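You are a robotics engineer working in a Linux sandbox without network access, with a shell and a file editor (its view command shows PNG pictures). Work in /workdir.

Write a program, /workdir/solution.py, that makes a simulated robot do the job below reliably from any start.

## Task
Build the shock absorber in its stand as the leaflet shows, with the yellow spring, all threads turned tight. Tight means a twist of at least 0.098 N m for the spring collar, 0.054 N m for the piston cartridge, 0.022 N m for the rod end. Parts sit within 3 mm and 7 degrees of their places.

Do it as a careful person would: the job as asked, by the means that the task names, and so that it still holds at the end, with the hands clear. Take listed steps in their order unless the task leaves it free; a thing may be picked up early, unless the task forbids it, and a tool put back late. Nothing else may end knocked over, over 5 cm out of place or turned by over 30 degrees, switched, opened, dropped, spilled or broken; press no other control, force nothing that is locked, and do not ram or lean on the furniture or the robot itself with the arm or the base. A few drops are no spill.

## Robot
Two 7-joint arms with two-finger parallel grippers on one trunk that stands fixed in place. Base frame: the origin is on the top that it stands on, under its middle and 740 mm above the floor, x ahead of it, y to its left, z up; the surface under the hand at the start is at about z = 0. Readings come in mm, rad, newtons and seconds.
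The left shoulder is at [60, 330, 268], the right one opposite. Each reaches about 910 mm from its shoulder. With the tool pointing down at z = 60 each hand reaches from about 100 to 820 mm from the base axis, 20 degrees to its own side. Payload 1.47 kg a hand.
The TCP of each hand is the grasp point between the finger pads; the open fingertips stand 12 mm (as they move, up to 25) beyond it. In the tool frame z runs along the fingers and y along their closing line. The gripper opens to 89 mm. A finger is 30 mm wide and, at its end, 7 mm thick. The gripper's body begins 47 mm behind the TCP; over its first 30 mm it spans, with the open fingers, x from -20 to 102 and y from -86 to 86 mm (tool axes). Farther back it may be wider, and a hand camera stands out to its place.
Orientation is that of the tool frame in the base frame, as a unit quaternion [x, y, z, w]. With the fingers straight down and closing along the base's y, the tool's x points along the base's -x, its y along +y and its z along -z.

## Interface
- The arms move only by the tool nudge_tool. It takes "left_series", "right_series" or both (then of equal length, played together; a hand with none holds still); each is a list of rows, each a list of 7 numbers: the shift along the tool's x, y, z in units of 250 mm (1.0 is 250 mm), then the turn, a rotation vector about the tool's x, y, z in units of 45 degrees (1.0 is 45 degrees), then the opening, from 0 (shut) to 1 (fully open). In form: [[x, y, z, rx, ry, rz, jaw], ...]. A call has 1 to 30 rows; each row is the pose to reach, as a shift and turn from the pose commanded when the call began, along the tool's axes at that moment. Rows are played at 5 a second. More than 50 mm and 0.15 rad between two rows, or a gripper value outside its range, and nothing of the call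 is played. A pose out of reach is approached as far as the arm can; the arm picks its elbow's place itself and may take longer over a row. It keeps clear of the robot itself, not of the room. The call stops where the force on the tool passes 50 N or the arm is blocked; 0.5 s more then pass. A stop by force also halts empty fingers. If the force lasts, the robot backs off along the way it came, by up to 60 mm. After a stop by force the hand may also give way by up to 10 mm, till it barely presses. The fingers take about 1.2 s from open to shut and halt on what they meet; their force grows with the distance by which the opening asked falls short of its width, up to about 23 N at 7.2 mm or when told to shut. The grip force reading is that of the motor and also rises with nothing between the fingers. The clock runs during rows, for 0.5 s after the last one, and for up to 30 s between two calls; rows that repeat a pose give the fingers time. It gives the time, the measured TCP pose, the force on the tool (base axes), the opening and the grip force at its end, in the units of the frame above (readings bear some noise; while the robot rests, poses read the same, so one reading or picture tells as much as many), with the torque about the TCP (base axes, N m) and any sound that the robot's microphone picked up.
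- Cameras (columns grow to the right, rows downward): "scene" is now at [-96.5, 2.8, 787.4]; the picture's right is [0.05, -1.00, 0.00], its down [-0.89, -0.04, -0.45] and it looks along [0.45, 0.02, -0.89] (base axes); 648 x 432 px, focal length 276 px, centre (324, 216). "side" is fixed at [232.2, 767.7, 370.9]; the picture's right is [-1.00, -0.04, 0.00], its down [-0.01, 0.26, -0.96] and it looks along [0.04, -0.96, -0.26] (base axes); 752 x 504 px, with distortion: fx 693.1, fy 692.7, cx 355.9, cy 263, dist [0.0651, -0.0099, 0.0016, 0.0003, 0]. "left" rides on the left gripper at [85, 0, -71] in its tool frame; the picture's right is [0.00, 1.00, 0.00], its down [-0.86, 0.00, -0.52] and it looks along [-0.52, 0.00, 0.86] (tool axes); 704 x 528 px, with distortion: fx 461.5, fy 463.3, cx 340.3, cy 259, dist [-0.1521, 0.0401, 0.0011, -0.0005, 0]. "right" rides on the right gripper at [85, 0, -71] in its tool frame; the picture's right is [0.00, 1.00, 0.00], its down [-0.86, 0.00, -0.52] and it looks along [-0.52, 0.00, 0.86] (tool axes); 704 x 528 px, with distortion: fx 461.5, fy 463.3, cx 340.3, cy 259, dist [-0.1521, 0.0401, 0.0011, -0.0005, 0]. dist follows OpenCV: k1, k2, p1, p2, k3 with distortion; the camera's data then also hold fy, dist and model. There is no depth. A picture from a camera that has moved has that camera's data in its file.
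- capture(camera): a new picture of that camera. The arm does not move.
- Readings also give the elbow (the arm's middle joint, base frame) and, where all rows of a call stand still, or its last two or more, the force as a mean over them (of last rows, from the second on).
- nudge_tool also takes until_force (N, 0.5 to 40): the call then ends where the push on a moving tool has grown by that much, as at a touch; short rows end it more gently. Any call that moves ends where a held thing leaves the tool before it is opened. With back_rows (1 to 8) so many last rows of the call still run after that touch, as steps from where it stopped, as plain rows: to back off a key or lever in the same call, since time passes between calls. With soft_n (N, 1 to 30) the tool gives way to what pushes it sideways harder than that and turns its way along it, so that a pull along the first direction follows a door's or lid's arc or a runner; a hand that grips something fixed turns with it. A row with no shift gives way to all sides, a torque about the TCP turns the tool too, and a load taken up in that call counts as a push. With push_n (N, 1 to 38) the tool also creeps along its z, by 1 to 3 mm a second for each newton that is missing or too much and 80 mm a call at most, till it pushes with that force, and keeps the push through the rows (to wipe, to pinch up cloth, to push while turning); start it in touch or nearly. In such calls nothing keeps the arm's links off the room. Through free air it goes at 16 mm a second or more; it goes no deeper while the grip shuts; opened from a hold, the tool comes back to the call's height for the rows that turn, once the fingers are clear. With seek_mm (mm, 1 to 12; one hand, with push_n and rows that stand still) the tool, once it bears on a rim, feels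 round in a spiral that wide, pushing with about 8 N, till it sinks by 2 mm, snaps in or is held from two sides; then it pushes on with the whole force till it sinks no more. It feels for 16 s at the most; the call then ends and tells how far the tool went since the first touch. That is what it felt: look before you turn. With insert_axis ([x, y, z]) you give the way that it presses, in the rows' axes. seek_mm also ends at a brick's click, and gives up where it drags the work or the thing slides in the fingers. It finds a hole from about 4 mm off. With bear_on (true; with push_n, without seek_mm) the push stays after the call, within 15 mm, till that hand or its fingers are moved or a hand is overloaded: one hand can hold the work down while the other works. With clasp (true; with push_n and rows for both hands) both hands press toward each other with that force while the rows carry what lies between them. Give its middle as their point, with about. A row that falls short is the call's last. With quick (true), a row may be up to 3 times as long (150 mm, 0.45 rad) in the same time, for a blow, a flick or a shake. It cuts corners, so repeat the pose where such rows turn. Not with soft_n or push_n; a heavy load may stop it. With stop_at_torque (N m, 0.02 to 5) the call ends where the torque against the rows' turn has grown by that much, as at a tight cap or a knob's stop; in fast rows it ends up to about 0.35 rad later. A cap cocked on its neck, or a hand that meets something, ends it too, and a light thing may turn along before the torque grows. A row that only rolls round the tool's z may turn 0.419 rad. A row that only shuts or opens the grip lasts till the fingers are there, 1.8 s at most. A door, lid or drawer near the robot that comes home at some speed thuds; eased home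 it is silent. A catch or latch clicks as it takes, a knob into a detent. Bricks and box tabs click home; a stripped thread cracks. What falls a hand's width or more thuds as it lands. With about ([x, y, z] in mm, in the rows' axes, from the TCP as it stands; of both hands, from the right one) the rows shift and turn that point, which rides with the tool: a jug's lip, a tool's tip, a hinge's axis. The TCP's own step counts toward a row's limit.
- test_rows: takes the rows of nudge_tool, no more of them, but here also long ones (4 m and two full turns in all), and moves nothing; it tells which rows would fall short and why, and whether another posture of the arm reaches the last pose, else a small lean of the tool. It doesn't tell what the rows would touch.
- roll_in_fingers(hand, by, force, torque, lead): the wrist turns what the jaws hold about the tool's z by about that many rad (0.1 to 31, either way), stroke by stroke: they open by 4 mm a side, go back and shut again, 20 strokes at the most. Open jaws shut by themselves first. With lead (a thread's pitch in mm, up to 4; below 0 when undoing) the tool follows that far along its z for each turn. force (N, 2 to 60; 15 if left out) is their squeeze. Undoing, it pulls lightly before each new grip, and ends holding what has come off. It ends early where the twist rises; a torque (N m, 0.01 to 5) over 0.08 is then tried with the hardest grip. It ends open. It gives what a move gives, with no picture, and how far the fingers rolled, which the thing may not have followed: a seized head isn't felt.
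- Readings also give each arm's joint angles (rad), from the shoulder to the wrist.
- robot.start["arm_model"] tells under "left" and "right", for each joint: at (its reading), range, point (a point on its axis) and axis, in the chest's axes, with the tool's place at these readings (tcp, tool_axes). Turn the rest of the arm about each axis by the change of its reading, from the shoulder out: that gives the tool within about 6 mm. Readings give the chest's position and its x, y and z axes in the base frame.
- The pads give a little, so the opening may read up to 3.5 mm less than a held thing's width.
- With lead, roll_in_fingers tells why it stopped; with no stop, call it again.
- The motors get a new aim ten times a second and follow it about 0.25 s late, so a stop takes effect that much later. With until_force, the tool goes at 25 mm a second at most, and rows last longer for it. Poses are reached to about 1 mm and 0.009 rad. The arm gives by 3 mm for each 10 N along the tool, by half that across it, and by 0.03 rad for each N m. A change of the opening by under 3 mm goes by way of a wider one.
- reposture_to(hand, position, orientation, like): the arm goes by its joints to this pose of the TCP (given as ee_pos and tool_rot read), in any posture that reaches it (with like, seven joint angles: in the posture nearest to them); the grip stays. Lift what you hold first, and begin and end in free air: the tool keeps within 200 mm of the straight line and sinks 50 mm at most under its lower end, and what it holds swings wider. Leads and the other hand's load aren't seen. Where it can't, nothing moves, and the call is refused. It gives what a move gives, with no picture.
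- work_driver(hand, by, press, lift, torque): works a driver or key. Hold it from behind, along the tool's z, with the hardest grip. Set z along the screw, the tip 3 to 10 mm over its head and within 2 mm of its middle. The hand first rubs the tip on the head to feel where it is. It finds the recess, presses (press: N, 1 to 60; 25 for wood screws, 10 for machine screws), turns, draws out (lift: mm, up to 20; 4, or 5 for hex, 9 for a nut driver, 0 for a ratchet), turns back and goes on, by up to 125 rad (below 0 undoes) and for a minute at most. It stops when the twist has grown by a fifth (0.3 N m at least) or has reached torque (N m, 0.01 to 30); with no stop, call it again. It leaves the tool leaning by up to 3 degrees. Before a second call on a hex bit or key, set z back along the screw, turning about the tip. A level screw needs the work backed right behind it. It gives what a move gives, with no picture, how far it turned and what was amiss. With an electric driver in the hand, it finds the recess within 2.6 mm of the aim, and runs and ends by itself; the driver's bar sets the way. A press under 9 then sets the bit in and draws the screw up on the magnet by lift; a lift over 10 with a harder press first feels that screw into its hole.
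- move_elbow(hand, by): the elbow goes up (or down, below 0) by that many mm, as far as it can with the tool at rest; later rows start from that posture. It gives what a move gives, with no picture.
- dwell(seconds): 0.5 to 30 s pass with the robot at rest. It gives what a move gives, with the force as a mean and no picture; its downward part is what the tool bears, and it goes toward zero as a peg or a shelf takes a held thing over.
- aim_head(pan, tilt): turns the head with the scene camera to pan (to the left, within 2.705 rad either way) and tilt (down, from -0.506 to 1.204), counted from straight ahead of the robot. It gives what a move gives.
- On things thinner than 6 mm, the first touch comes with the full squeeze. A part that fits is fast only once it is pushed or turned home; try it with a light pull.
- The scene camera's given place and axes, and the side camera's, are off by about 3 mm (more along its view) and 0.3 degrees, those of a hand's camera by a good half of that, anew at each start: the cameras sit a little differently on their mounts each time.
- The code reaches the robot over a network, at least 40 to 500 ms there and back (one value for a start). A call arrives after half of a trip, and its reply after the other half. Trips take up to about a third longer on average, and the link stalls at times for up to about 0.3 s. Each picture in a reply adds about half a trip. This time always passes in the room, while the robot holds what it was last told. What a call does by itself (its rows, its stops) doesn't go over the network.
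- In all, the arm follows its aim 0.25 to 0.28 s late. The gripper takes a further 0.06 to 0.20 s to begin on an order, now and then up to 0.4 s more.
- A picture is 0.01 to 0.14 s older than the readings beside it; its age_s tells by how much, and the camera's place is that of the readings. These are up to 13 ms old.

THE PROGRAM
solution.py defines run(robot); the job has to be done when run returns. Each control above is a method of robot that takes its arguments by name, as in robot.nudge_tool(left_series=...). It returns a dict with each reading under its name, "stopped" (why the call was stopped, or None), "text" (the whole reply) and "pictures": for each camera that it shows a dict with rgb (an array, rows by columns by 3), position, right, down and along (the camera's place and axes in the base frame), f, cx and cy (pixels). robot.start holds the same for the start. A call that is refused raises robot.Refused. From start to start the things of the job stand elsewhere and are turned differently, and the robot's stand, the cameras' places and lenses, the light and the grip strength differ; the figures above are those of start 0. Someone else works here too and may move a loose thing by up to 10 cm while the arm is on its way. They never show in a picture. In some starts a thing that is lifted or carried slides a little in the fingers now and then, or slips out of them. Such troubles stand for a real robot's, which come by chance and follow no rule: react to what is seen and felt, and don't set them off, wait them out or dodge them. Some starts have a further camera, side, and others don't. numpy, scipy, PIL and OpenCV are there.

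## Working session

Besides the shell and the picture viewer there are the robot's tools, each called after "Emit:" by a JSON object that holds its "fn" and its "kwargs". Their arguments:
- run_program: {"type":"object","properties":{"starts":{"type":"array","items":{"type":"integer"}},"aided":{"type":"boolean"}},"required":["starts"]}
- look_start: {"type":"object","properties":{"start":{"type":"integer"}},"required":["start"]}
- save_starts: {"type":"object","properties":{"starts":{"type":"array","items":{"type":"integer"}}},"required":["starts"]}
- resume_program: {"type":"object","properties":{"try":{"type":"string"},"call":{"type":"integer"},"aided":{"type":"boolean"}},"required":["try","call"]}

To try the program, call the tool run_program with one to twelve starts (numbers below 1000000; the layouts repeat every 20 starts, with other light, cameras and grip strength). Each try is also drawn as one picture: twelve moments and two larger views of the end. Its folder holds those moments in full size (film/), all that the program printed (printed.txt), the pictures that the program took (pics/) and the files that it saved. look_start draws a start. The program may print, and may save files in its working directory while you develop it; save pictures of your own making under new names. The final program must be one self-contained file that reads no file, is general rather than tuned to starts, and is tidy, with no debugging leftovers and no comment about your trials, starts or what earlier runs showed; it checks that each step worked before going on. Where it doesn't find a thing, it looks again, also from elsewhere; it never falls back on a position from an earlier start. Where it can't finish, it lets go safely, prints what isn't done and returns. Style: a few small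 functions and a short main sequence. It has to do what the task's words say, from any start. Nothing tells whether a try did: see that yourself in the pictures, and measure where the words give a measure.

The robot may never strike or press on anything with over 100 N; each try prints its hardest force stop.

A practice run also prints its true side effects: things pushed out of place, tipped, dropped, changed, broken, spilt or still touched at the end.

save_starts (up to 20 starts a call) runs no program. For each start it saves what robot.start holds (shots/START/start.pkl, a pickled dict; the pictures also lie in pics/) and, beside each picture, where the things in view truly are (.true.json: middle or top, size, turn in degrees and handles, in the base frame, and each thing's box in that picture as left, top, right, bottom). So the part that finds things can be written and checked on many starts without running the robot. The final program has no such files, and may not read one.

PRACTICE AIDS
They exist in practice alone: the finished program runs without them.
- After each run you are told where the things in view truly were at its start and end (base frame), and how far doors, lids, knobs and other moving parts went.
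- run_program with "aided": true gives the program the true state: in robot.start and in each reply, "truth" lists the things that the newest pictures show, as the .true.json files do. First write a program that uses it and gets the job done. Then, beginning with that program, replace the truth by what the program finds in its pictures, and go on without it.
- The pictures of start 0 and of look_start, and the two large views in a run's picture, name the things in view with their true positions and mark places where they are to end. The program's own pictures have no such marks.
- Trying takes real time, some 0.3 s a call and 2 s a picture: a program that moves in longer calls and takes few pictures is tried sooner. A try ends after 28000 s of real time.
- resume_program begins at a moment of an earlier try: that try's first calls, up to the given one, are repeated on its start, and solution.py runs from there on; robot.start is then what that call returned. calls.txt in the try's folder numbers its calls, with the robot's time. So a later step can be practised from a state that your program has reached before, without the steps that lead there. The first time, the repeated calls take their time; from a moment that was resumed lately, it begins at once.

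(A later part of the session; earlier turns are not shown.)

```bash
cd /workdir; cat src/a_geometry.py src/b_arm.py
```

```text
"""Builds the shock absorber in its stand as the leaflet shows.

Lengths are in mm. A pose is a 4 x 4 matrix in the base frame. A part's own z axis points from its foot,
which is its origin, to the end that is up in the finished shock absorber.
"""
from collections import namedtuple
from contextlib import suppress
from functools import cached_property, lru_cache

import cv2
import numpy as np
from scipy.ndimage import gaussian_filter1d
from scipy.optimize import least_squares
from scipy.spatial.transform import Rotation


class Trouble(Exception):
    """A step did not work out; it may be tried again."""


# ---------------------------------------------------------------- geometry

def shift(*xyz):
    pose = np.eye(4)
    pose[:3, 3] = np.hstack(xyz)
    return pose


def turn(axes, *degrees):
    """Turns about the moving axes, e.g. turn("zy", 90, 10)."""
    pose = np.eye(4)
    pose[:3, :3] = Rotation.from_euler(axes.upper(), np.squeeze(degrees), degrees=True).as_matrix()
    return pose


def swing(rotvec):
    pose = np.eye(4)
    pose[:3, :3] = Rotation.from_rotvec(rotvec).as_matrix()
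    return pose


def along(origin, axis):
    """The pose at origin whose z lies along axis, with the least turn from upright."""
    x, y, z = axis / np.linalg.norm(axis)
    bearing = np.degrees(np.arctan2(y, x))
    return shift(origin) @ turn("zyz", bearing, np.degrees(np.arccos(np.clip(z, -1, 1))), -bearing)


def apply(pose, points):
    return np.asarray(points, float) @ pose[:3, :3].T + pose[:3, 3]


def carry(poses, points):
    """The points as each of the poses places them."""
    return points @ poses[:, :3, :3].transpose(0, 2, 1) + poses[:, None, :3, 3]


def angle(a, b):
    return np.degrees(np.arctan2(np.linalg.norm(np.cross(a, b), axis=-1), (a * b).sum(-1)))


def grid(*ranges):
    return np.stack(np.meshgrid(*ranges, indexing="ij"), -1).reshape(-1, len(ranges)).astype(float)


def box(pose, low, high):
    """A solid, as a function that gives the distance of points from it."""
    back, middle, half = np.linalg.inv(pose), np.add(low, high) / 2, np.subtract(high, low) / 2

    def distance(points):
        d = np.abs(apply(back, points) - middle) - half
        return np.linalg.norm(np.maximum(d, 0), axis=-1) + np.minimum(d.max(-1), 0)
    return distance


def cylinder(pose, radius, low, high, bore=0.0):
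    back = np.linalg.inv(pose)

    def distance(points):
        p = apply(back, points)
        reach = np.hypot(p[..., 0], p[..., 1])
        out = np.maximum(reach - radius, bore - reach) if bore else reach - radius
        over = np.abs(p[..., 2] - (low + high) / 2) - (high - low) / 2
        return np.hypot(np.maximum(out, 0), np.maximum(over, 0)) + np.minimum(np.maximum(out, over), 0)
    return distance


def balls(centres, radii):
    return lambda points: (np.linalg.norm(points[..., None, :] - centres, axis=-1) - radii).min(-1)


def gap(solids, points, radii=0.0):
    """The least distance of the points (the last axis but one) from the solids."""
    return np.min([(solid(points) - radii).min(-1) for solid in solids], axis=0)


inv = np.linalg.inv
UP = np.array([0.0, 0.0, 1.0])
DOWN = turn("y", 180)


# ---------------------------------------------------------------- the arms

FULL_OPENING = 89.0
CAMERA_MOUNT = shift(85.3, 0, -70.7) @ turn("yz", -31.1, 90)


def fingertip(opening):
    """How far the fingertips stand beyond the TCP."""
    return np.interp(opening, [0, 13, 24, 31, 45, 62, 89], [24.2, 25.0, 25.1, 24.7, 23.5, 20.7, 12.0])


def gripper_boxes(opening):
    """The gripper as boxes in the tool frame; the two pads come first."""
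    y, z = opening / 2, fingertip(opening)
    finger = [((-15, y, z - 39), (15, y + 7, z)), ((-10, y + 7, z - 39), (10, y + 13, z - 9)),
              ((-15, y - 3, z - 70), (15, y + 21, z - 36)), ((-7, 30, -90), (7, 53 + 0.39 * opening, z - 55))]
    boxes = []
    for (x0, y0, z0), (x1, y1, z1) in finger:
        boxes += [((x0, y0, z0), (x1, y1, z1)), ((x0, -y1, z0), (x1, -y0, z1))]
    return boxes + [((-24, -52, -100), (33, 52, -47)), ((-38, -52, -185), (38, 52, -100)),
                    ((-57, -25, -120), (-24, 25, -80)), ((76, -15, -100), (112, 15, -64)), ((38, -6, -128), (80, 6, -88))]


@lru_cache(None)
def gripper_points(opening):
    """Points on the edges and faces of the gripper, in the tool frame."""
    points = []
    for index, (low, high) in enumerate(gripper_boxes(opening)):
        step = 6 if index < 4 else 16
        cloud = grid(*[np.linspace(a, b, int(np.ceil((b - a) / step)) + 1) for a, b in zip(low, high)])
        points.append(cloud[(np.isclose(cloud, low) | np.isclose(cloud, high)).any(1)])
    return np.vstack(points)


class Arm:
    """One arm: its readings, its kinematics and its plain moves."""

    def __init__(self, cell, side):
        self.cell, self.side = cell, side
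        self.sign = 1 if side == "left" else -1
        model = cell.robot.start["arm_model"][side]
        chest = np.array(cell.reply["chest position"])
        self.zero, self.limits = np.array(model["at"]), np.array(model["range"])
        self.axes, self.pivots = np.array(model["axis"]), np.array(model["point"]) + chest
        self.home = shift(np.array(model["tcp"]) + chest)
        self.home[:3, :3] = np.array(model["tool_axes"]).T
        self.aim = self.pose
        self.opening = min(self.read("grip_width"), FULL_OPENING)
        self.mount, self.mat = CAMERA_MOUNT, None
        self.load = self.hold = self.width = None
        self.rest = shift(340, self.sign * 380, 400) @ turn("z", self.sign * 90) @ DOWN

    def read(self, name):
        return np.array(self.cell.reply[f"{self.side}_{name}"], float)[()]

    @property
    def pose(self):
        return shift(self.read("ee_pos")) @ swing(Rotation.from_quat(self.read("tool_rot")).as_rotvec())

    @property
    def joints(self):
        return self.read("joint angles")

    def chain(self, joints):
        """For each row of joint angles: the joints' places, their axes and the tool's pose."""
        rot, pos = np.tile(np.eye(3), (len(joints), 1, 1)), np.zeros((len(joints), 3))
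        pivots, axes = [], []
        for change, axis, pivot in zip((joints - self.zero).T, self.axes, self.pivots):
            pivots.append(rot @ pivot + pos)
            axes.append(rot @ axis)
            rot = rot @ Rotation.from_rotvec(change[:, None] * axis).as_matrix()
            pos = pivots[-1] - rot @ pivot
        moved = np.tile(np.eye(4), (len(joints), 1, 1))
        moved[:, :3, :3], moved[:, :3, 3] = rot, pos
        return np.stack(pivots, 1), np.stack(axes, 1), moved @ self.home

    def links(self, joints):
        """Balls that cover the links from the upper arm to the wrist: centres and radii."""
        p, _, _ = self.chain(joints)
        spots = [(1, 2, 0.5, 65), (1, 2, 1, 75), (3, 4, 0, 90), (3, 4, 0.3, 75), (3, 4, 0.55, 55),
                 (3, 4, 0.8, 60), (3, 4, 1, 70), (4, 6, 0.6, 50)]
        return np.stack([p[:, a] + t * (p[:, b] - p[:, a]) for a, b, t, _ in spots], 1), np.array([s[3] for s in spots])

    def strain(self, joints):
        """How awkward postures are, and the slope of that: elbow out of its plane, joints near their ends."""
        weights = np.array([0, 0, 1.0, 0, 0.05, 0, 0.03])
        over = joints - np.clip(joints, self.limits[:, 0] + 0.3, self.limits[:, 1] - 0.3)
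        return (weights * joints ** 2 + 12 * over ** 2).sum(-1), 2 * (weights * joints + 12 * over)

    def refine(self, poses, joints, ease=0.25, rounds=40):
        """Joint angles near the given ones that reach the poses, and whether they do."""
        for count in range(rounds):
            pivots, axes, tool = self.chain(joints)
            twist = Rotation.from_matrix(poses[:, :3, :3] @ tool[:, :3, :3].transpose(0, 2, 1)).as_rotvec()
            miss = np.hstack([(poses - tool)[:, :3, 3] / 300, twist])
            jac = np.concatenate([np.cross(axes, tool[:, None, :3, 3] - pivots) / 300, axes], 2)
            relax = -np.clip(ease * self.strain(joints)[1], -0.15, 0.15) * (count < rounds - 6)
            rest = miss - np.einsum("nj,njk->nk", relax, jac)
            step = relax + (jac @ np.linalg.solve(jac.transpose(0, 2, 1) @ jac + 2e-3 * np.eye(6), rest[..., None]))[..., 0]
            step /= np.maximum(1, np.abs(step).max(1, keepdims=True) / 0.5)
            joints = np.clip(joints + step, self.limits[:, 0] + 0.03, self.limits[:, 1] - 0.03)
        return joints, np.linalg.norm(miss, axis=1) < 0.004

    def postures(self, poses):
        """The easiest posture for each pose, and its strain (infinite where the pose is out of reach)."""
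        poses = np.reshape(poses, (-1, 4, 4))
        wrist = (poses @ [0, 0, -245, 1])[:, :3] - self.pivots[0]
        seeds = np.tile([0, -0.3, 0, 2.3, 0, 1.1, 0], (3, len(poses), 1))
        seeds[:, :, 0] = -self.sign * np.arctan2(wrist[:, 1], wrist[:, 0])
        seeds[:, :, 6] = [[-2], [0], [2]]
        joints, reached = self.refine(np.tile(poses, (3, 1, 1)), seeds.reshape(-1, 7))
        strain = np.where(reached, self.strain(joints)[0], np.inf).reshape(3, -1)
        best = strain.argmin(0)
        return joints.reshape(3, -1, 7)[best, np.arange(len(poses))], strain.min(0)

    def slide(self, pose, step=45.0, **options):
        """Moves the tool along a straight line; tells whether it got to the end without a stop."""
        change = inv(self.aim) @ pose
        way, twist = change[:3, 3], Rotation.from_matrix(change[:3, :3]).as_rotvec()
        count = int(np.clip(max(np.linalg.norm(way) / step, np.linalg.norm(twist) / 0.14) + 0.999, 1, 29))
        rows = [[*(way * k / count / 250), *(twist * k / count / (np.pi / 4)), float(self.opening / FULL_OPENING)]
                for k in [*range(1, count + 1), count]]
        reply = self.cell.call("nudge_tool", **{self.side + "_series": np.array(rows).tolist()}, **options)
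        free = not reply["stopped"] and np.linalg.norm((self.pose - pose)[:3, 3]) < 6
        self.aim = pose if free and "push_n" not in options else self.pose
        return free

    def settle(self, pose, within=0.5, tries=6):
        """Corrects the aim till the measured place, across the tool, is that near to the pose."""
        for _ in range(tries):
            miss = (pose - self.pose)[:3, 3]
            deep = miss @ pose[:3, 2]
            if np.linalg.norm(miss - deep * pose[:3, 2]) < within and abs(deep) < 2 * within:
                return
            self.slide(shift(0.7 * miss) @ self.aim, until_force=8)

    def grip(self, opening):
        """Sets the fingers; gives the width that they reach."""
        self.opening = min(opening, FULL_OPENING)
        self.slide(self.aim)
        return float(self.read("grip_width"))

    def solids(self):
        """The room that the arm and its hand take up."""
        centres, radii = self.links(self.joints[None])
        return [balls(centres[0], radii)] + [box(self.pose, *corners) for corners in gripper_boxes(self.opening)]

    def room(self, joints, solids):
        """How far the arm, the hand and its load stay from the solids in these postures."""
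        points = gripper_points(round(self.opening))[::2]
        if self.load:
            points = np.vstack([points, apply(self.hold, self.load.cloud)])
        points = carry(self.chain(joints)[2], points)
        return np.minimum(gap(solids + self.cell.shoulders, points), gap(solids, *self.links(joints)) - 10)

    def route(self, pose, way):
        """The stations (pose, posture) of that way to the pose, or None if it does not keep clear of everything.

        The way counts its stations: 0 here, 1 above here, 2 the place of rest, 3 above the pose, 4 the pose.
        """
        def raised(low):
            return shift(0, 0, max(30, 260 - low[2, 3])) @ low

        solids = self.cell.solids(self)
        poses = [self.pose, raised(self.pose), self.rest, raised(pose), pose]
        joints, strain = self.postures(poses)
        joints[0], strain[0] = self.joints, 0
        joints[[1, 3]], reached = self.refine(np.array(poses)[[1, 3]], joints[[0, 4]])
        strain[[1, 3]] = np.where(reached, 0, np.inf)
        joints[2, 6] = (joints[0, 6] + joints[4, 6]) / 2
        poses[2] = self.chain(joints[2:3])[2][0]
        needed = np.minimum(self.room(joints, solids) - 3, 15)
        needed[1:4] = 15
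        if needed[4] < 0 or not np.isfinite(strain[list(way)]).all():
            return None
        for a, b in zip(way, way[1:]):
            count = int(np.abs(joints[b] - joints[a])[:6].max() / 0.04 + abs(joints[b, 6] - joints[a, 6]) / 0.2) + 4
            if self.room(np.linspace(joints[a], joints[b], count), solids).min() < min(needed[a], needed[b]):
                return None
        return [(poses[k], joints[k]) for k in way[1:]]

    def swing_to(self, pose, joints):
        """Goes there by the joints; tells whether the robot did so."""
        with suppress(Trouble):
            self.cell.call("reposture_to", hand=self.side, position=pose[:3, 3].tolist(), like=joints.tolist(),
                           orientation=Rotation.from_matrix(pose[:3, :3]).as_quat().tolist())
        arrived = np.linalg.norm((self.pose - pose)[:3, 3]) < 8 and np.abs(self.pose - pose)[:3, :3].max() < 0.05
        self.aim = pose if arrived else self.pose
        return arrived

    def go(self, pose):
        """Takes the tool to the pose through free air."""
        for way in [(0, 4), (0, 1, 4), (0, 3, 4), (0, 1, 3, 4), (0, 2, 4), (0, 1, 2, 4), (0, 2, 3, 4), (0, 1, 2, 3, 4)]:
            route = self.route(pose, way)
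            if route and all(self.swing_to(*station) for station in route):
                return
        raise Trouble(f"the {self.side} arm found no way to its place")

    def park(self):
        if np.abs(self.aim - self.rest).max() > 0.1:
            self.go(self.rest)
```

```bash
cd /workdir; cat src/c_view.py src/d_fit.py src/d_parts.py
```

```text
# ---------------------------------------------------------------- pictures

class View:
    """A picture and the camera that took it."""

    def __init__(self, picture, arm=None):
        self.rgb = picture["rgb"].astype(np.float32)
        self.focal = np.array([picture["f"], picture.get("fy", picture["f"])])
        self.centre = np.array([picture["cx"], picture["cy"]])
        self.dist = np.array(picture.get("dist", np.zeros(5)), float)
        self.arm = arm
        if arm:
            self.tool, self.opening = arm.pose, float(arm.read("grip_width"))
            self.fingers = self.outline(apply(self.tool, grid(*zip(*b))) for b in gripper_boxes(self.opening)[:6])
            self.other_hand = arm.cell.other(arm).solids()
        else:
            self.given = shift(picture["position"])
            self.given[:3, :3] = np.transpose([picture["right"], picture["down"], picture["along"]])
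            self.fingers = np.zeros(self.rgb.shape[:2], np.float32)

    @property
    def pose(self):
        return self.tool @ self.arm.mount if self.arm else self.given

    def project(self, points, pose=None):
        pose = self.pose if pose is None else pose
        p = (points - pose[:3, 3]) @ pose[:3, :3]
        x, y = np.moveaxis(np.clip(p[..., :2] / np.maximum(p[..., 2:], 1), -1.5, 1.5), -1, 0)
        k1, k2, p1, p2, k3 = self.dist
        r = x * x + y * y
        bend = 1 + r * (k1 + r * (k2 + r * k3))
        flat = [x * bend + 2 * p1 * x * y + p2 * (r + 2 * x * x), y * bend + 2 * p2 * x * y + p1 * (r + 2 * y * y)]
        return np.stack(flat, -1) * self.focal + self.centre

    def rays(self, pixels):
        matrix = np.array([[self.focal[0], 0, self.centre[0]], [0, self.focal[1], self.centre[1]], [0, 0, 1]])
        flat = cv2.undistortPoints(np.reshape(pixels, (-1, 1, 2)).astype(float), matrix, self.dist)[:, 0]
        rays = np.c_[flat, np.ones(len(flat))] @ self.pose[:3, :3].T
        return rays / np.linalg.norm(rays, axis=1, keepdims=True)

    def on_level(self, pixels, height):
        """Where the pixels' rays meet the level plane at that height."""
        rays, eye = self.rays(pixels), self.pose[:3, 3]
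        return eye + rays * ((height - eye[2]) / np.minimum(rays[:, 2], -0.02))[:, None]

    def outline(self, clouds):
        """A mask of the pixels that the convex hulls of the point clouds cover."""
        mask = np.zeros(self.rgb.shape[:2], np.uint8)
        for cloud in clouds:
            cv2.fillConvexPoly(mask, cv2.convexHull(np.int32(self.project(cloud) * 8)), 1, shift=3)
        return mask.astype(np.float32)

    def sample(self, image, points):
        """The image's values at the points; NaN outside of the picture."""
        return read_pixels(image, self.project(points))

    def sees(self, points, solids):
        """Which of the points lie in the picture, hidden neither by a hand nor by the solids."""
        seen = self.sample(self.fingers, points) == 0
        ways = self.pose[:3, 3] - points
        lengths = np.linalg.norm(ways, axis=1)
        middle = points.mean(0)
        sight = np.linspace(middle, self.pose[:3, 3], 60)
        reach = np.linalg.norm(points - middle, axis=1).max() + 5
        near = [solid for solid in [*solids, *self.other_hand] if solid(sight).min() < reach]
        gone, pending = np.full(len(points), 0.5), np.flatnonzero(seen)
        while near and len(pending):
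            room = gap(near, (points + ways * (gone / lengths)[:, None])[pending, None])
            seen[pending[room < -0.1]] = False
            gone[pending] += np.maximum(room, 0.5 + 0.04 * gone[pending])
            pending = pending[seen[pending] & (gone[pending] < lengths[pending])]
        return seen

    @cached_property
    def slopes(self):
        return image_slopes(np.log(self.rgb + 25))

    @cached_property
    def colours(self):
        """For each colour of the parts, how well each pixel shows it, judged against the colour of the board's mat."""
        red, green, blue = cv2.split(np.log((cv2.GaussianBlur(self.rgb, (0, 0), 0.7) + 6) / np.float32(self.arm.mat + 6)))
        ruddy, sunny = red - green, green - blue
        on_mat = self.outline([apply(self.arm.cell.board, grid([-97, 97], [-237, 237], [BOARD_TOP]))])
        odd = ramp(sunny, 0.22, 0.15) * np.maximum(1 - on_mat, ramp(ruddy + sunny, 0.05, 0.12))
        dark = ramp(green + 0.8 * sunny.clip(0, 0.3), -0.45, -0.7)
        plain = ramp(ruddy, 0.45, 0.35) * ramp(ruddy, -0.3, -0.2) * ramp(sunny, -0.25, -0.15)
        wire = np.uint8((sunny - 1.3 * ruddy > 0.22) & (ruddy > 0) & (green > -1.6))
        maps = {"red": ramp(ruddy - np.maximum(sunny, 0), 0.4, 0.8), "blue": ramp(ruddy, -0.2, -0.4) * ramp(sunny, -0.15, -0.3),
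                "gold": ramp(sunny, 0.5, 0.7) * ramp(ruddy, 0.15, 0.25) * ramp(ruddy, 0.7, 0.5), "yellow": filled(wire, 30),
                "pale": np.maximum(odd * (1 - dark), 0.7 * dark), "dark": np.maximum(dark, odd * ramp(green, 0.8, -0.3))}
        for name in ("pale", "dark"):
            maps[name] = cv2.morphologyEx(plain * maps[name], cv2.MORPH_OPEN, np.ones((3, 3)))
        fingers = cv2.dilate(self.fingers, np.ones((7, 7))) > 0
        return {name: np.where(fingers, np.nan, values) for name, values in maps.items()}


def ramp(values, zero, one):
    return np.clip((values - zero) / (one - zero), 0, 1)


def filled(mask, radius):
    """The mask with the gaps closed into which no disc of that radius fits."""
    free = cv2.distanceTransform(np.pad(1 - mask, radius + 2, constant_values=1), cv2.DIST_L2, cv2.DIST_MASK_PRECISE) > radius
    depth = cv2.distanceTransform(np.uint8(~free), cv2.DIST_L2, cv2.DIST_MASK_PRECISE)
    return np.clip(depth - radius + 0.5, 0, 1)[radius + 2:-radius - 2, radius + 2:-radius - 2]


def read_pixels(image, pixels):
    flat = np.float32(pixels).reshape(-1, 2)
    padded = np.resize(flat, (len(flat) // 1000 + 1, 1000, 2))
    values = cv2.remap(image, padded, None, cv2.INTER_LINEAR, borderValue=[np.nan] * 4)
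    return values.reshape(-1, *image.shape[2:])[:len(flat)].reshape(*pixels.shape[:-1], *image.shape[2:])


def image_slopes(image):
    """How fast each channel changes from column to column, and from row to row."""
    soft = cv2.GaussianBlur(image, (0, 0), 0.6)
    return [np.atleast_3d(cv2.Scharr(soft, cv2.CV_32F, *way) / 32) for way in ((1, 0), (0, 1))]


def warmth(rgb):
    """High on the wooden top, low on the board's mat and on paper, whatever the brightness."""
    soft = cv2.GaussianBlur(rgb, (0, 0), 0.8) + 4
    return np.log(soft[..., 0] / soft[..., 2])


def level_pose(x, y, degrees):
    return shift(x, y, 0) @ turn("z", degrees)


def find_outline(views, inner, outer, guess, spans, steps):
    """The level pose (x, y, turn) at which the points inner look cool and the points outer look like wood."""
    maps = [np.where(view.fingers > 0, np.nan, warmth(view.rgb)) for view in views]
    points = np.stack([inner, outer])
    best = np.array(guess, float)
    for step in steps:
        trials = best + grid(*[np.arange(-s, s + 1e-6, d) for s, d in zip(spans, step)])
        scores = []
        for chunk in np.array_split(trials, len(trials) // 400 + 1):
            turned = np.einsum("nij,abj->nabi", Rotation.from_euler("z", chunk[:, 2:], degrees=True).as_matrix(), points)
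            turned[..., :2] += chunk[:, None, None, :2]
            steps_up = [np.diff(view.sample(image, turned), axis=1)[:, 0] for view, image in zip(views, maps)]
            scores.append(np.nan_to_num(np.clip(steps_up, -0.7, 0.7)).mean((0, 2)))
        scores = np.hstack(scores)
        best, spans = trials[scores.argmax()], np.array(step) * 1.5
    return best, scores.max()


def find_board(view):
    """The board's pose (its middle, on the top) from a picture of the whole top."""
    def rim(grow):
        x, y = 96 + grow, 236 + grow
        return np.vstack([grid([-x, x], np.linspace(-220, 220, 23), [BOARD_TOP]), grid(np.linspace(-80, 80, 12), [-y, y], [BOARD_TOP])])
    rough, _ = find_outline([view], rim(-14), rim(18), (330, 0, 0), (220, 300, 30), [(14, 14, 5)])
    best, score = find_outline([view], rim(-4), rim(4), rough, (15, 15, 5), [(3, 3, 1), (0.7, 0.7, 0.2)])
    return level_pose(*best) if score > 0.2 else None


def leaflet_point(across, up):
    return np.stack(np.broadcast_arrays(up * np.cos(LEAFLET_SLOPE), across, up * np.sin(LEAFLET_SLOPE)), -1)


def find_leaflet(views, guess, spans):
    """The leaflet's pose (the middle of its lower edge), within the spans (x, y, turn) of the guess."""
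    def rim(grow):
        ups = np.linspace(15, 150, 10)
        return np.vstack([leaflet_point(np.linspace(-195, 195, 24), -grow),
                          leaflet_point(210 + grow, ups), leaflet_point(-210 - grow, ups)])
    start = (*guess[:2, 3], np.degrees(np.arctan2(guess[1, 0], guess[0, 0])))
    rough, _ = find_outline(views, rim(-12), rim(12), start, spans, [(10, 10, 3)])
    best, score = find_outline(views, rim(-4), rim(5), rough, (15, 15, 4), [(3, 3, 1), (1, 1, 0.3)])
    return level_pose(*best) if score > 0.2 / len(views) else None


BOARD_TOP = 9.0
LEAFLET_SLOPE = np.radians(54)



# ---------------------------------------------------------------- fitting shapes to pictures

Piece = namedtuple("Piece", "radius low high bore frame", defaults=(0.0, np.eye(4)))


def circle(radius, height):
    """Points on a level circle, and its tangents there."""
    angles = np.linspace(0, 2 * np.pi, int(4 * radius) + 6, endpoint=False)
    cos, sin = np.cos(angles), np.sin(angles)
    return np.c_[radius * cos, radius * sin, height + 0 * cos], np.c_[-sin, cos, 0 * cos]


def line(start, end):
    way = np.subtract(end, start)
    count = int(np.linalg.norm(way) / 1.3) + 1
    return start + np.outer((np.arange(count) + 0.5) / count, way), np.tile(way / np.linalg.norm(way), (count, 1))


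def joined(curves):
    return [np.vstack(column) for column in zip(*curves)]


class Shape:
    """A rigid thing made of round pieces."""

    def __init__(self, pieces):
        self.pieces = pieces

    def solids(self, pose):
        return [cylinder(pose @ piece.frame, *piece[:4]) for piece in self.pieces]

    def contour(self, eye):
        """The rims and side lines that an eye at that place may see: points and tangents."""
        curves = []
        for radius, low, high, bore, frame in self.pieces:
            x, y, _ = apply(inv(frame), eye)
            own = [circle(r, z) for r in (radius, bore) if r for z in (low, high)]
            for side in np.arctan2(y, x) + np.array([-1, 1]) * np.arccos(min(radius / np.hypot(x, y), 1)):
                own.append(line(*grid([radius * np.cos(side)], [radius * np.sin(side)], [low, high])))
            curves += [(apply(frame, points), tangents @ frame[:3, :3].T) for points, tangents in own]
        return joined(curves)

    def slopes(self, view, pose):
        return view.slopes


def edge_profiles(shape, pose, view, frame, others, reach):
    """Across each visible point of the contour: where edges lie (in half pixels), and how far it moves with the shape."""
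    points, tangents = shape.contour(apply(inv(pose), view.pose[:3, 3]))
    points, tangents = apply(pose, points), tangents @ pose[:3, :3].T
    pixels = view.project(points)
    ahead = view.project(points + tangents) - pixels
    length = np.linalg.norm(ahead, axis=1)
    keep = view.sees(points, [*shape.solids(pose), *others]) & (length > 0.15 * length.max())
    points, pixels, ahead = points[keep], pixels[keep], ahead[keep] / length[keep, None]
    across = ahead[:, ::-1] * [-1, 1]
    axes = frame[:3, :3].T
    moves = [0.1 * axis for axis in axes] + [np.radians(0.1) * np.cross(axis, points - frame[:3, 3]) for axis in axes]
    gains = np.stack([20 * ((view.project(points + move) - pixels) * across).sum(1) for move in moves], 1)

    spots = pixels[:, None] + np.arange(-reach, reach + 1)[:, None] / 2 * across[:, None]
    spots = spots + np.array([-1.2, 0, 1.2])[:, None, None, None] * ahead[:, None]
    dx, dy = [np.nan_to_num(read_pixels(slope, spots)).mean(0) for slope in shape.slopes(view, pose)]
    steep, sideways = [np.sqrt(((dx * way[:, 0, None, None] + dy * way[:, 1, None, None]) ** 2).mean(-1)) for way in (across, ahead)]
    peak = (steep > np.roll(steep, 1, 1)) & (steep >= np.roll(steep, -1, 1)) & (steep > 2 * sideways)
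    peak[:, [0, -1]] = False
    return peak * steep ** 2 / (steep ** 2 + 0.03 ** 2), gains


def climb(edges, gains, changes, prior, widths):
    """Pulls each trial change of pose onto the nearest edges; gives the best one and the share of the contour on edges."""
    ticks = np.arange(edges.shape[1]) - edges.shape[1] // 2
    rows = np.arange(len(edges))
    for width in widths:
        mass, moment = [gaussian_filter1d(e, width, mode="constant") * width * 2.5 for e in (edges, edges * ticks)]
        for _ in range(3):
            moved = changes @ gains.T
            columns = np.clip(np.rint(moved).astype(int), ticks[0], ticks[-1]) - ticks[0]
            weights = np.minimum(mass[rows, columns], 1)
            aims = moment[rows, columns] / (mass[rows, columns] + 1e-6) + moved - ticks[columns]
            pulls = weights[:, None] * gains.T / (4 * width) ** 2
            changes = np.linalg.solve(pulls @ gains + np.diag(prior[1]), pulls @ aims[..., None] + (prior[0] * prior[1])[:, None])[..., 0]
    best = np.argmax(weights.sum(1) - 2 * ((changes - prior[0]) ** 2 @ prior[1]))
    return changes[best], weights[best].mean()


def fit(shape, pose, views, frame, spread, others=()):
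    """The pose near the given one at which the shape's contour lies on edges, and the share of it that does.

    spread tells how far off the pose may be, along and about the axes of the frame (mm and degrees).
    """
    spread, total = np.maximum(spread, 1e-3), np.zeros(6)
    for trials, reach, widths in [(60, 48, (5, 3, 2)), (1, 10, (2, 1.5))]:
        edges, gains = joined(edge_profiles(shape, pose, view, frame, others, reach) for view in views)
        if len(edges) < 20:
            return pose, 0.0
        changes = np.random.default_rng(0).normal(size=(trials, 6)) * spread * (np.arange(trials) > 0)[:, None]
        change, share = climb(edges, gains, changes, (-total, spread ** -2.0), widths)
        motion = frame @ shift(change[:3]) @ swing(np.radians(change[3:])) @ inv(frame)
        pose, frame, total = motion @ pose, motion @ frame, total + change
    return pose, share


# ---------------------------------------------------------------- the parts

Grasp = namedtuple("Grasp", "tool width cost")
ANY_SPIN = range(0, 360, 15)


def surface(pieces):
    return np.vstack([apply(piece.frame, circle(piece.radius, z)[0][::3]) for piece in pieces
                      for z in np.linspace(piece.low, piece.high, int((piece.high - piece.low) / 8) + 2)])


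class Part(Shape):
    """A part of the shock absorber; its pose is None while it is not known.

    bands: where along its axis the fingers may take it. seat: the height of its foot once it is built in.
    play: how far above its seat it comes to rest on its thread. torque: what that thread needs.
    """

    def __init__(self, name, colour, pieces, bands, seat, play=0.0, torque=0.0, painted=slice(None)):
        super().__init__(pieces)
        self.name, self.colour, self.bands = name, colour, bands
        self.seat, self.play, self.torque = seat, play, torque
        self.round = all(np.allclose(piece.frame, np.eye(4)) for piece in pieces)
        self.pose = self.height = None
        self.tight = False
        self.cloud, self.paint = surface(pieces), surface(pieces[painted])
        self.length = self.cloud[:, 2].max()

    def solids(self, pose=None):
        return super().solids(self.pose if pose is None else pose)

    @cached_property
    def grasps(self):
        """The ways to hold it: the tool's pose in the part's frame, the width held and how poor the hold is."""
        grasps = []
        for low, high, width, spins in self.bands:
            band = grid([0], [0], np.linspace(low, high, 30))
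            hand = [box(np.eye(4), *corners) for corners in gripper_boxes(width + 1.5)]
            for pitch, x, z in grid(range(-165, 181, 15), [0, -6, 6, -11, 11], [8, 14, 18.5, 20.7, 22.4]):
                tool = shift(0, 0, (low + high) / 2) @ turn("y", pitch) @ DOWN @ shift(-x, 0, -z)
                on_pad = apply(inv(tool), band)
                held = (high - low) * np.mean((np.abs(on_pad[:, 0]) < 14.5) & (np.abs(on_pad[:, 2] - 5) < 19))
                cost = max(8 - held, 0) / 3 + abs(x) / 10 + abs(z - 14) / 25
                tools = [turn("z", spin) @ tool for spin in spins]
                if held > 3 and gap(hand, apply(inv(tools[0]), self.cloud)) > 0:
                    grasps.append([Grasp(tool, width, cost) for tool in tools])
        return grasps


class Spring(Part):
    """Its outline is that of its coils with the gaps between them filled in."""

    def slopes(self, view, pose):
        return image_slopes(0.5 * np.nan_to_num(view.colours[self.colour]))


def make_parts():
    crosswise = turn("y", 90)
    return [
        Part("shock body", "red", [Piece(6, -3.35, 3.35, 0, shift(0, 0, 6.6) @ crosswise), Piece(11.7, 15.5, 25.6), Piece(9.1, 25.6, 76, 7.9)],
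             [(15.5, 25.6, 23.4, ANY_SPIN), (56, 76, 18.2, ANY_SPIN)], seat=13, painted=slice(2)),
        Part("spring collar", "blue", [Piece(14.2, 0.15, 7.85, 9.9)], [(0.5, 7.5, 28.2, ANY_SPIN)], seat=39, play=3, torque=0.098),
        Part("piston cartridge", "gold", [Piece(7.45, 0.6, 3.5), Piece(1.9, 3.5, 12), Piece(7.4, 12, 15.9), Piece(9.9, 15.9, 27.9), Piece(1.9, 27.9, 66)],
             [(16.5, 27.5, 19.8, ANY_SPIN)], seat=73, play=3, torque=0.054, painted=slice(3, 4)),
        Part("bump stop", "pale", [Piece(6.9, 0.4, 9.6, 2.25)], [(0.5, 9.5, 13.8, ANY_SPIN)], seat=101),
        Spring("yellow spring", "yellow", [Piece(13, 0, 78)], [(52, 78, 26, ANY_SPIN), (0, 26, 26, ANY_SPIN)], seat=47),
        Part("spring cup", "dark", [Piece(10.75, 0.8, 4.7, 2.3), Piece(13.9, 4.7, 10.6, 2.3)],
             [(4.7, 10.6, 27.8, ANY_SPIN), (0.8, 4.7, 21.5, ANY_SPIN)], seat=120.3),
        Part("rod end", "dark", [Piece(5.3, 0.3, 12.1, 2.5), Piece(7.25, -3.45, 3.45, 2.9, shift(0, 0, 18.1) @ crosswise)],
             [(1, 11, 10.6, [90, 270]), (1, 11, 10.6, [0, 180]), (13, 23, 6.9, [90, 270])], seat=131, play=8, torque=0.022),
    ]
```

```bash
cd /workdir; cat src/e_cell.py src/f_find.py
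```

```text
# ---------------------------------------------------------------- the work place

WALL = -655.0
STAND_TOP = 31.5
STAND_PLACE = shift(-30, 0, 0)
LABEL = grid([-86], np.linspace(-42, 42, 7), [BOARD_TOP])
PEGS = [(-45, 110, 7.5, 23), (-45, -110, 12.5, 21), (40, -110, 10, 18), (40, -185, 14, 88), (35.5, 110, 2, 13), (35.5, 185, 2, 13)]


def viewpoint(target, distance, bearing, slope):
    """The tool pose from which the hand's camera looks at the target, that many degrees downward."""
    tool = turn("zy", bearing, slope - 59) @ DOWN
    camera = tool @ CAMERA_MOUNT
    return shift(target - distance * camera[:3, 2] - camera[:3, 3]) @ tool


def upright(x, y, radius, height):
    return cylinder(shift(x, y, 0), radius, 0, height)


class Cell:
    """The robot, and what it knows of the things around it."""

    def __init__(self, robot):
        self.robot, self.reply = robot, robot.start
        self.arms = []
        self.arms += [Arm(self, "left"), Arm(self, "right")]
        self.parts = make_parts()
        self.board = self.stand = self.leaflet = self.axis = None
        self.shoulders = [solid for arm in self.arms for solid in
                          (upright(*arm.pivots[0, :2], 58, 330), upright(*arm.pivots[0, :2], 66, 25))]

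    def call(self, name, **arguments):
        try:
            self.reply = {**self.reply, **getattr(self.robot, name)(**arguments)}
        except self.robot.Refused as refusal:
            raise Trouble(f"{name} was refused: {refusal}")
        for arm in self.arms:
            if arm.load:
                arm.load.pose = arm.pose @ arm.hold
        return self.reply

    def other(self, arm):
        return self.arms[arm is self.arms[0]]

    def fixtures(self):
        """The solids that stay where they are; until they have been seen, all the room just above the top."""
        top, wall = (200, -590) if self.board is None else (0, self.board[1, 3] + WALL)
        pole = shift(-5, 0, 110) @ turn("y", -14)
        solids = [lambda points: np.minimum(points[..., 2] - top, points[..., 1] - wall),
                  upright(5, 0, 52, 40), box(np.eye(4), (-30, -28, 0), (35, 28, 112)), box(np.eye(4), (0, -28, 78), (78, 28, 112)),
                  cylinder(pole, 20, 0, 100), cylinder(pole, 45, 100, 700)]
        if self.board is not None:
            solids += [box(self.board, (-100, -240, 0), (100, 240, BOARD_TOP)),
                       box(self.stand, (-35, -45, 0), (35, 45, STAND_TOP)), box(self.stand, (-41, -51, 0), (41, 51, 16)),
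                       box(self.leaflet @ turn("y", -np.degrees(LEAFLET_SLOPE)), (0, -212, -150), (330, 212, 0))]
            solids += [upright(*apply(self.board, (x, y, 0))[:2], radius, height) for x, y, radius, height in PEGS]
        return solids

    def things(self, but=()):
        """The solids of the parts whose places are known."""
        return [solid for part in self.parts if part.pose is not None and part not in but for solid in part.solids()]

    def solids(self, arm, but=()):
        """All that the arm has to keep clear of."""
        return self.fixtures() + self.things([arm.load, *but]) + self.other(arm).solids()

    @property
    def built(self):
        return [part for part in self.parts if part.height is not None]

    @property
    def mouth(self):
        """The height of the top of what stands so far."""
        return max([STAND_TOP] + [part.height + part.pieces[-1].high for part in self.built])

    def lowest(self, part, tool, width):
        """How low the part's foot can be brought on the stand, with the hand at that pose in the part's frame."""
        hand = [box(tool, *corners) for corners in gripper_boxes(width)]
        points = np.vstack([grid([-30, 0, 30], [-40, 0, 40], [STAND_TOP])] + [other.cloud + other.height * UP for other in self.built])
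        heights = np.arange(part.seat + part.play, self.mouth + 3, 2)
        blocked = gap(hand, points - heights[:, None, None] * UP) < 0.4
        return heights[blocked].max() + 2 if blocked.any() else heights[0]

    def capture(self, arm):
        return View(self.call("capture", camera=arm.side)["pictures"][arm.side], arm)

    def look(self, arm, target, distance, bearing, slope):
        """A view of the target from as near to the wished viewpoint as the arm can get, or None."""
        changes = grid([0, 50], [0, 20, -20, 40, -40], [0, -15, 15], [0, 0.2])
        changes = changes[np.argsort(np.abs(changes) @ [1 / 50, 1 / 25, 1 / 14, 6])]
        poses = [viewpoint(target + aside * distance * np.array([0.7, -0.7 * arm.sign, 0]), distance + farther,
                           bearing + swung, slope + steeper) for farther, swung, steeper, aside in changes]
        for chunk in np.array_split(np.array(poses), [1, 12]):
            joints, strain = arm.postures(chunk)
            for pose in chunk[(strain < 2) & (arm.room(joints, self.solids(arm)) > 25)]:
                with suppress(Trouble):
                    arm.go(pose)
                    arm.slide(pose)
                    return self.capture(arm)
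        return None

    def watch(self, arm, points, count, slopes, but=()):
        """Views of the points from so many different sides, chosen to show as many of them as can be."""
        options = grid([190, 250], range(0, 360, 15), slopes)
        poses = np.array([viewpoint(points.mean(0), *option) for option in options])
        cameras = poses @ arm.mount
        joints, strain = arm.postures(poses)
        sights = points[:, None] + np.geomspace(0.01, 0.9, 30)[:, None] * (cameras[:, None, None, :3, 3] - points[:, None])
        hidden = (gap(self.solids(arm, but), sights) < 0).mean(1)
        costs = np.where(arm.room(joints, self.solids(arm)) > 18, strain + 5 * hidden + options[:, 0] / 100, np.inf)
        costs += np.abs(joints - arm.joints).max(1) / 10
        views = []
        for _ in range(count + 6):
            best = costs.argmin()
            if len(views) == count or not np.isfinite(costs[best]):
                break
            costs[best] = np.inf
            with suppress(Trouble):
                arm.go(poses[best])
                arm.slide(poses[best])
                views.append(self.capture(arm))
                costs += 4 * np.maximum(0, 1 - angle(cameras[:, :3, 2], cameras[best, :3, 2]) / 60)
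        return views


def find_fixtures(cell):
    """Finds the board and the leaflet with the head's camera."""
    for arm in cell.arms:
        arm.park()
    for pan, tilt in [(0, 1.1), (0.3, 1.0), (-0.3, 1.0), (0, 0.8)]:
        cell.call("aim_head", pan=pan, tilt=tilt)
        view = View(cell.call("capture", camera="scene")["pictures"]["scene"])
        board = find_board(view)
        leaflet = None if board is None else find_leaflet([view], board @ shift(200, 0, 0), (90, 200, 30))
        if leaflet is not None:
            cell.board, cell.stand, cell.leaflet = board, board @ STAND_PLACE, leaflet
            return
    raise Trouble("the board and the leaflet are not to be seen")


def circle_label(cell, arm):
    """Views of the board's label from all round."""
    label = apply(cell.board, LABEL.mean(0))
    views = [cell.look(arm, label, 240, arm.sign * bearing, slope) for bearing, slope in [(-10, 55), (65, 62), (140, 75), (215, 72)]]
    return [view for view in views if view]


def sweep(cell, arm):
    """Views of all that lies on the arm's side of the top, and in its middle."""
    x, y = cell.board[:2, 3]
    spots = [(0, 180, 260, 65), (-130, 20, 180, 78), (-130, 180, 110, 75), (70, 190, 30, 72), (70, 20, 5, 65)]
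    views = [cell.look(arm, np.array([max(x + ahead, 130), y + arm.sign * aside, 0]), 350, arm.sign * bearing, slope)
             for ahead, aside, bearing, slope in spots]
    return [view for view in views if view]


def from_above(view, spot, half):
    """The board around the spot as it looks from straight above, at 4 pixels to the mm."""
    ticks = np.arange(-half, half, 0.25)
    return np.nan_to_num(view.sample(view.rgb[..., 1].copy(), spot + grid(ticks, ticks, [0]))).reshape(len(ticks), -1)


def calibrate(cell, views):
    """Finds how the hands' cameras sit on their mounts, so that all views agree on the letters of the label."""
    spots, sightings = apply(cell.board, LABEL), []
    for index, spot in enumerate(spots):
        seeing = [view for view in views if view.sees(spot + grid([-9, 7], [-9, 9], [1]), cell.fixtures()).all()]
        seeing.sort(key=lambda view: np.linalg.norm(view.pose[:3, 3] - spot - [0, 0, 200]))
        for view in seeing:
            match = cv2.matchTemplate(from_above(view, spot, 15), from_above(seeing[0], spot, 7), cv2.TM_CCOEFF_NORMED)
            _, likeness, _, (y, x) = cv2.minMaxLoc(cv2.resize(match, None, fx=5, fy=5, interpolation=cv2.INTER_CUBIC))
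            if likeness > 0.8:
                sightings.append((view, index, view.project(spot + [(x - 2) / 20 - 8, (y - 2) / 20 - 8, 0])))

    def misses(values):
        for arm, error in zip(cell.arms, values[:12].reshape(2, 6)):
            arm.mount = CAMERA_MOUNT @ shift(error[:3]) @ swing(error[3:] / 250)
        places = spots + np.c_[values[12:].reshape(-1, 2), np.zeros(len(spots))]
        return np.hstack([view.project(places[index]) - pixel for view, index, pixel in sightings] + [np.tile([0.15, 0.15, 0.05, 0.2, 0.2, 0.2], 2) * values[:12], 0.01 * values[12:]])

    values = np.zeros(12 + 2 * len(spots))
    for loss in ("soft_l1", "cauchy"):
        values = least_squares(misses, values, loss=loss, f_scale=0.5).x
    misses(values)
    return len(sightings)


class StandTop(Shape):
    """The edges of the stand's top and of the recess in it."""

    def contour(self, eye):
        sides = [line((x * 35, -38, STAND_TOP), (x * 35, 38, STAND_TOP)) for x in (-1, 1)]
        ends = [line((-28, y * 45, STAND_TOP), (28, y * 45, STAND_TOP)) for y in (-1, 1)]
        return joined([(points[::3], tangents[::3]) for points, tangents in sides + ends] + [circle(12.5, STAND_TOP)])


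def mat_colour(cell, views):
    spots = apply(cell.board, grid(np.linspace(-70, 80, 12), np.r_[-220:-70:15, 80:230:15], [BOARD_TOP]))
    return np.nanmedian(np.vstack([view.sample(view.rgb, spots)[view.sample(view.fingers, spots) == 0] for view in views]), axis=0)


def get_ready(cell):
    """Finds the fixtures, calibrates the hands' cameras and gives views of the whole work place."""
    find_fixtures(cell)
    views = []
    for arm in cell.arms:
        views += circle_label(cell, arm) + sweep(cell, arm)
        arm.park()
    for spread in (6, 3):
        cell.stand, share = fit(StandTop([]), cell.stand, views, cell.stand, [spread, spread, 0, 0, 0, 1.5])
        cell.board = cell.stand @ inv(STAND_PLACE)
        if spread > 3:
            calibrate(cell, views)
    cell.axis = cell.stand
    for arm in cell.arms:
        arm.mat = mat_colour(cell, [view for view in views if view.arm is arm])
    return views


# ---------------------------------------------------------------- finding the parts

def stand_out(cell, view, part):
    """How well each pixel is the middle of a patch that has the part's colour and about its size."""
    depth = np.linalg.norm(view.on_level(view.centre, 15)[0] - view.pose[:3, 3])
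    size = np.ptp(part.paint, axis=0).max() * view.focal[0] / min(depth, 450)
    colour = view.colours[part.colour]
    if part.colour in ("pale", "dark"):
        holders = [(x, y, radius + 3, BOARD_TOP, height + 1) for x, y, radius, height in PEGS] + [(-30, 0, 14, STAND_TOP, STAND_TOP)]
        stand, top = [view.outline([apply(cell.stand, grid([-x, x], [-y, y], z))]) for x, y, z in
                      [(42, 52, [BOARD_TOP, STAND_TOP]), (34, 44, [STAND_TOP])]]
        colour = colour * (1 - stand + top) * (1 - view.outline(apply(cell.board @ shift(x, y, 0), surface([Piece(*sizes)])) for x, y, *sizes in holders))
    inner, outer = [cv2.blur(np.nan_to_num(colour), (int(width) | 1,) * 2) for width in (0.5 * min(size, 60), 2.4 * size)]
    return inner - outer + 0 * colour


def likely_spots(cell, part, views, middle, half, count):
    """The places around the middle at which most views show the part's colour."""
    size = np.ptp(part.paint, axis=0)
    step = size[:2].min() / 3.5
    spots = grid(*[np.arange(m - h, m + h, step) for m, h in zip(middle, half)], np.arange(4, part.length + STAND_TOP, 1.5 * step))
    votes = np.array([view.sample(stand_out(cell, view, part), spots) for view in views])
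    scores = np.nansum(votes, 0) / (np.isfinite(votes).sum(0) + 1.5)
    order = np.argsort(-scores)[:6000]
    spots = spots[order[scores[order] > 0.1]]
    spots = spots[gap(cell.fixtures() + cell.shoulders + cell.things(but=[part]), spots[:, None]) > 2]
    found = []
    while len(spots) and len(found) < count:
        found.append(spots[0])
        spots = spots[np.linalg.norm(spots - spots[0], axis=1) > 0.8 * size.max() + 12]
    return found


def contrast(part, poses, views, ground, blur=1.5):
    """For each pose: how much more of the part's colour lies just inside its outline than just outside.

    A pose in which it does not rest on the ground gets less.
    """
    points = carry(poses, part.paint[::len(part.paint) // 90 + 1])
    ways = circle(1.7, 0)[0][:, :2] / 1.7
    steps = []
    for view in views:
        pixels = np.float32(view.project(points))
        outline = np.take_along_axis(pixels, (pixels @ np.float32(ways.T)).argmax(1)[..., None], 1)
        offsets = np.array([-2, -0.8, 0.8, 2])[:, None, None, None] * blur * ways * view.focal / np.linalg.norm(view.pose[:3, 3] - points[0, 0])
        shown = read_pixels(view.colours[part.colour], outline + offsets)
        steps.append(shown[:2].mean(0) - shown[2:].mean(0))
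    share = np.nansum(steps, (0, 2)) / (np.isfinite(steps).sum((0, 2)) + 0.3 * np.isnan(steps).sum((0, 2)))
    return share - 0.03 * (np.abs(gap(ground, carry(poses, part.cloud[::2]))).clip(1.5, 15) - 1.5)


def trial_poses(part, spot, views, ground):
    """Some different poses in which the part fits the patch of colour at the spot, and their contrasts."""
    rng = np.random.default_rng(0)
    middle = shift(0, 0, np.ptp(part.paint[:, 2]) / 2 + part.paint[:, 2].min())
    ways = np.vstack([grid([0, 45, 90, 135], [0, 180], [0]), grid(range(0, 360, 45), [35, 90, 145], [0])])
    poses = np.array([shift(spot) @ turn("zyz", *way) for way in ways])
    freedom = np.where(ways[:, 1:2] % 180 == 0, [0, 0, 0.3], 0.3)[:, None]
    for scale in np.geomspace(1, 0.1, 12):
        noise = rng.normal(size=(2, len(ways), 20, 3)) * scale * (np.arange(20) > 0)[:, None]
        moves = np.tile(np.eye(4), (len(ways), 20, 1, 1))
        moves[..., :3, :3] = Rotation.from_rotvec((noise[0] * freedom).reshape(-1, 3)).as_matrix().reshape(-1, 20, 3, 3)
        moves[..., :3, 3] = noise[1] * (np.ptp(part.paint, axis=0) + 10) / 6
        trials = poses[:, None] @ moves
        scores = contrast(part, trials.reshape(-1, 4, 4) @ inv(middle), views, ground, 1 + 2.5 * scale).reshape(len(ways), -1)
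        poses = trials[np.arange(len(ways)), scores.argmax(1)]
    chosen = []
    for score, pose in sorted(zip(scores.max(1), poses @ inv(middle)), key=lambda pair: -pair[0] - 0.05 * (abs(pair[1][2, 2]) > 0.999)):
        if all(angle(pose[:3, 2], other[:3, 2]) > 25 or not (part.round or abs(pose[:3, 0] @ other[:3, 0]) > 0.9) for _, other in chosen):
            chosen.append((score, pose))
    return chosen[:5]


def fit_resting(part, pose, views, others, slack=1.0):
    """Fits the part to the views; if it is all but upright or upside down, it is taken to be just that."""
    middle = shift(0, 0, part.paint[:, 2].mean())
    spin = 0 if part.round else 8 * slack
    if abs(pose[2, 2]) < 0.9999:
        pose, share = fit(part, pose, views, pose @ middle, [1.2 * slack] * 3 + [5 * slack] * 2 + [spin], others)
    if abs(pose[2, 2]) > np.cos(np.radians(6)):
        level = along(np.zeros(3), np.sign(pose[2, 2]) * pose[:3, 2])
        pose = shift((pose @ middle)[:3, 3]) @ inv(level) @ shift(-(pose @ middle)[:3, 3]) @ pose
        pose, share = fit(part, pose, views, pose @ middle, [1.2 * slack] * 3 + [0, 0, spin], others)
    return pose, share


def search(cell, part, views, middle, half):
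    """The part's most likely pose within half of the middle, and how well it agrees with the views."""
    others = cell.fixtures() + cell.shoulders + cell.things(but=[part])
    trials = []
    for spot in likely_spots(cell, part, views, middle, half, 5):
        seeing = [view for view in views if view.sees(spot + grid([-5, 5], [-5, 5], [4]), others).mean() > 0.7]
        seeing = sorted(seeing, key=lambda view: np.linalg.norm(view.pose[:3, 3] - spot))[:5]
        ground = [solid for solid in others if solid(spot) < part.length + 30]
        if len(seeing) > 1:
            trials += [(score, pose, seeing, ground) for score, pose in trial_poses(part, spot, seeing, ground)]
    best, most = None, 0.0
    for score, pose, seeing, ground in sorted(trials, key=lambda trial: -trial[0])[:8]:
        if score + 0.8 > most:
            pose, share = fit_resting(part, pose, seeing, others)
            score = share + contrast(part, pose[None], seeing, ground)[0]
            if score > most:
                best, most = pose, score
    return best, most
```

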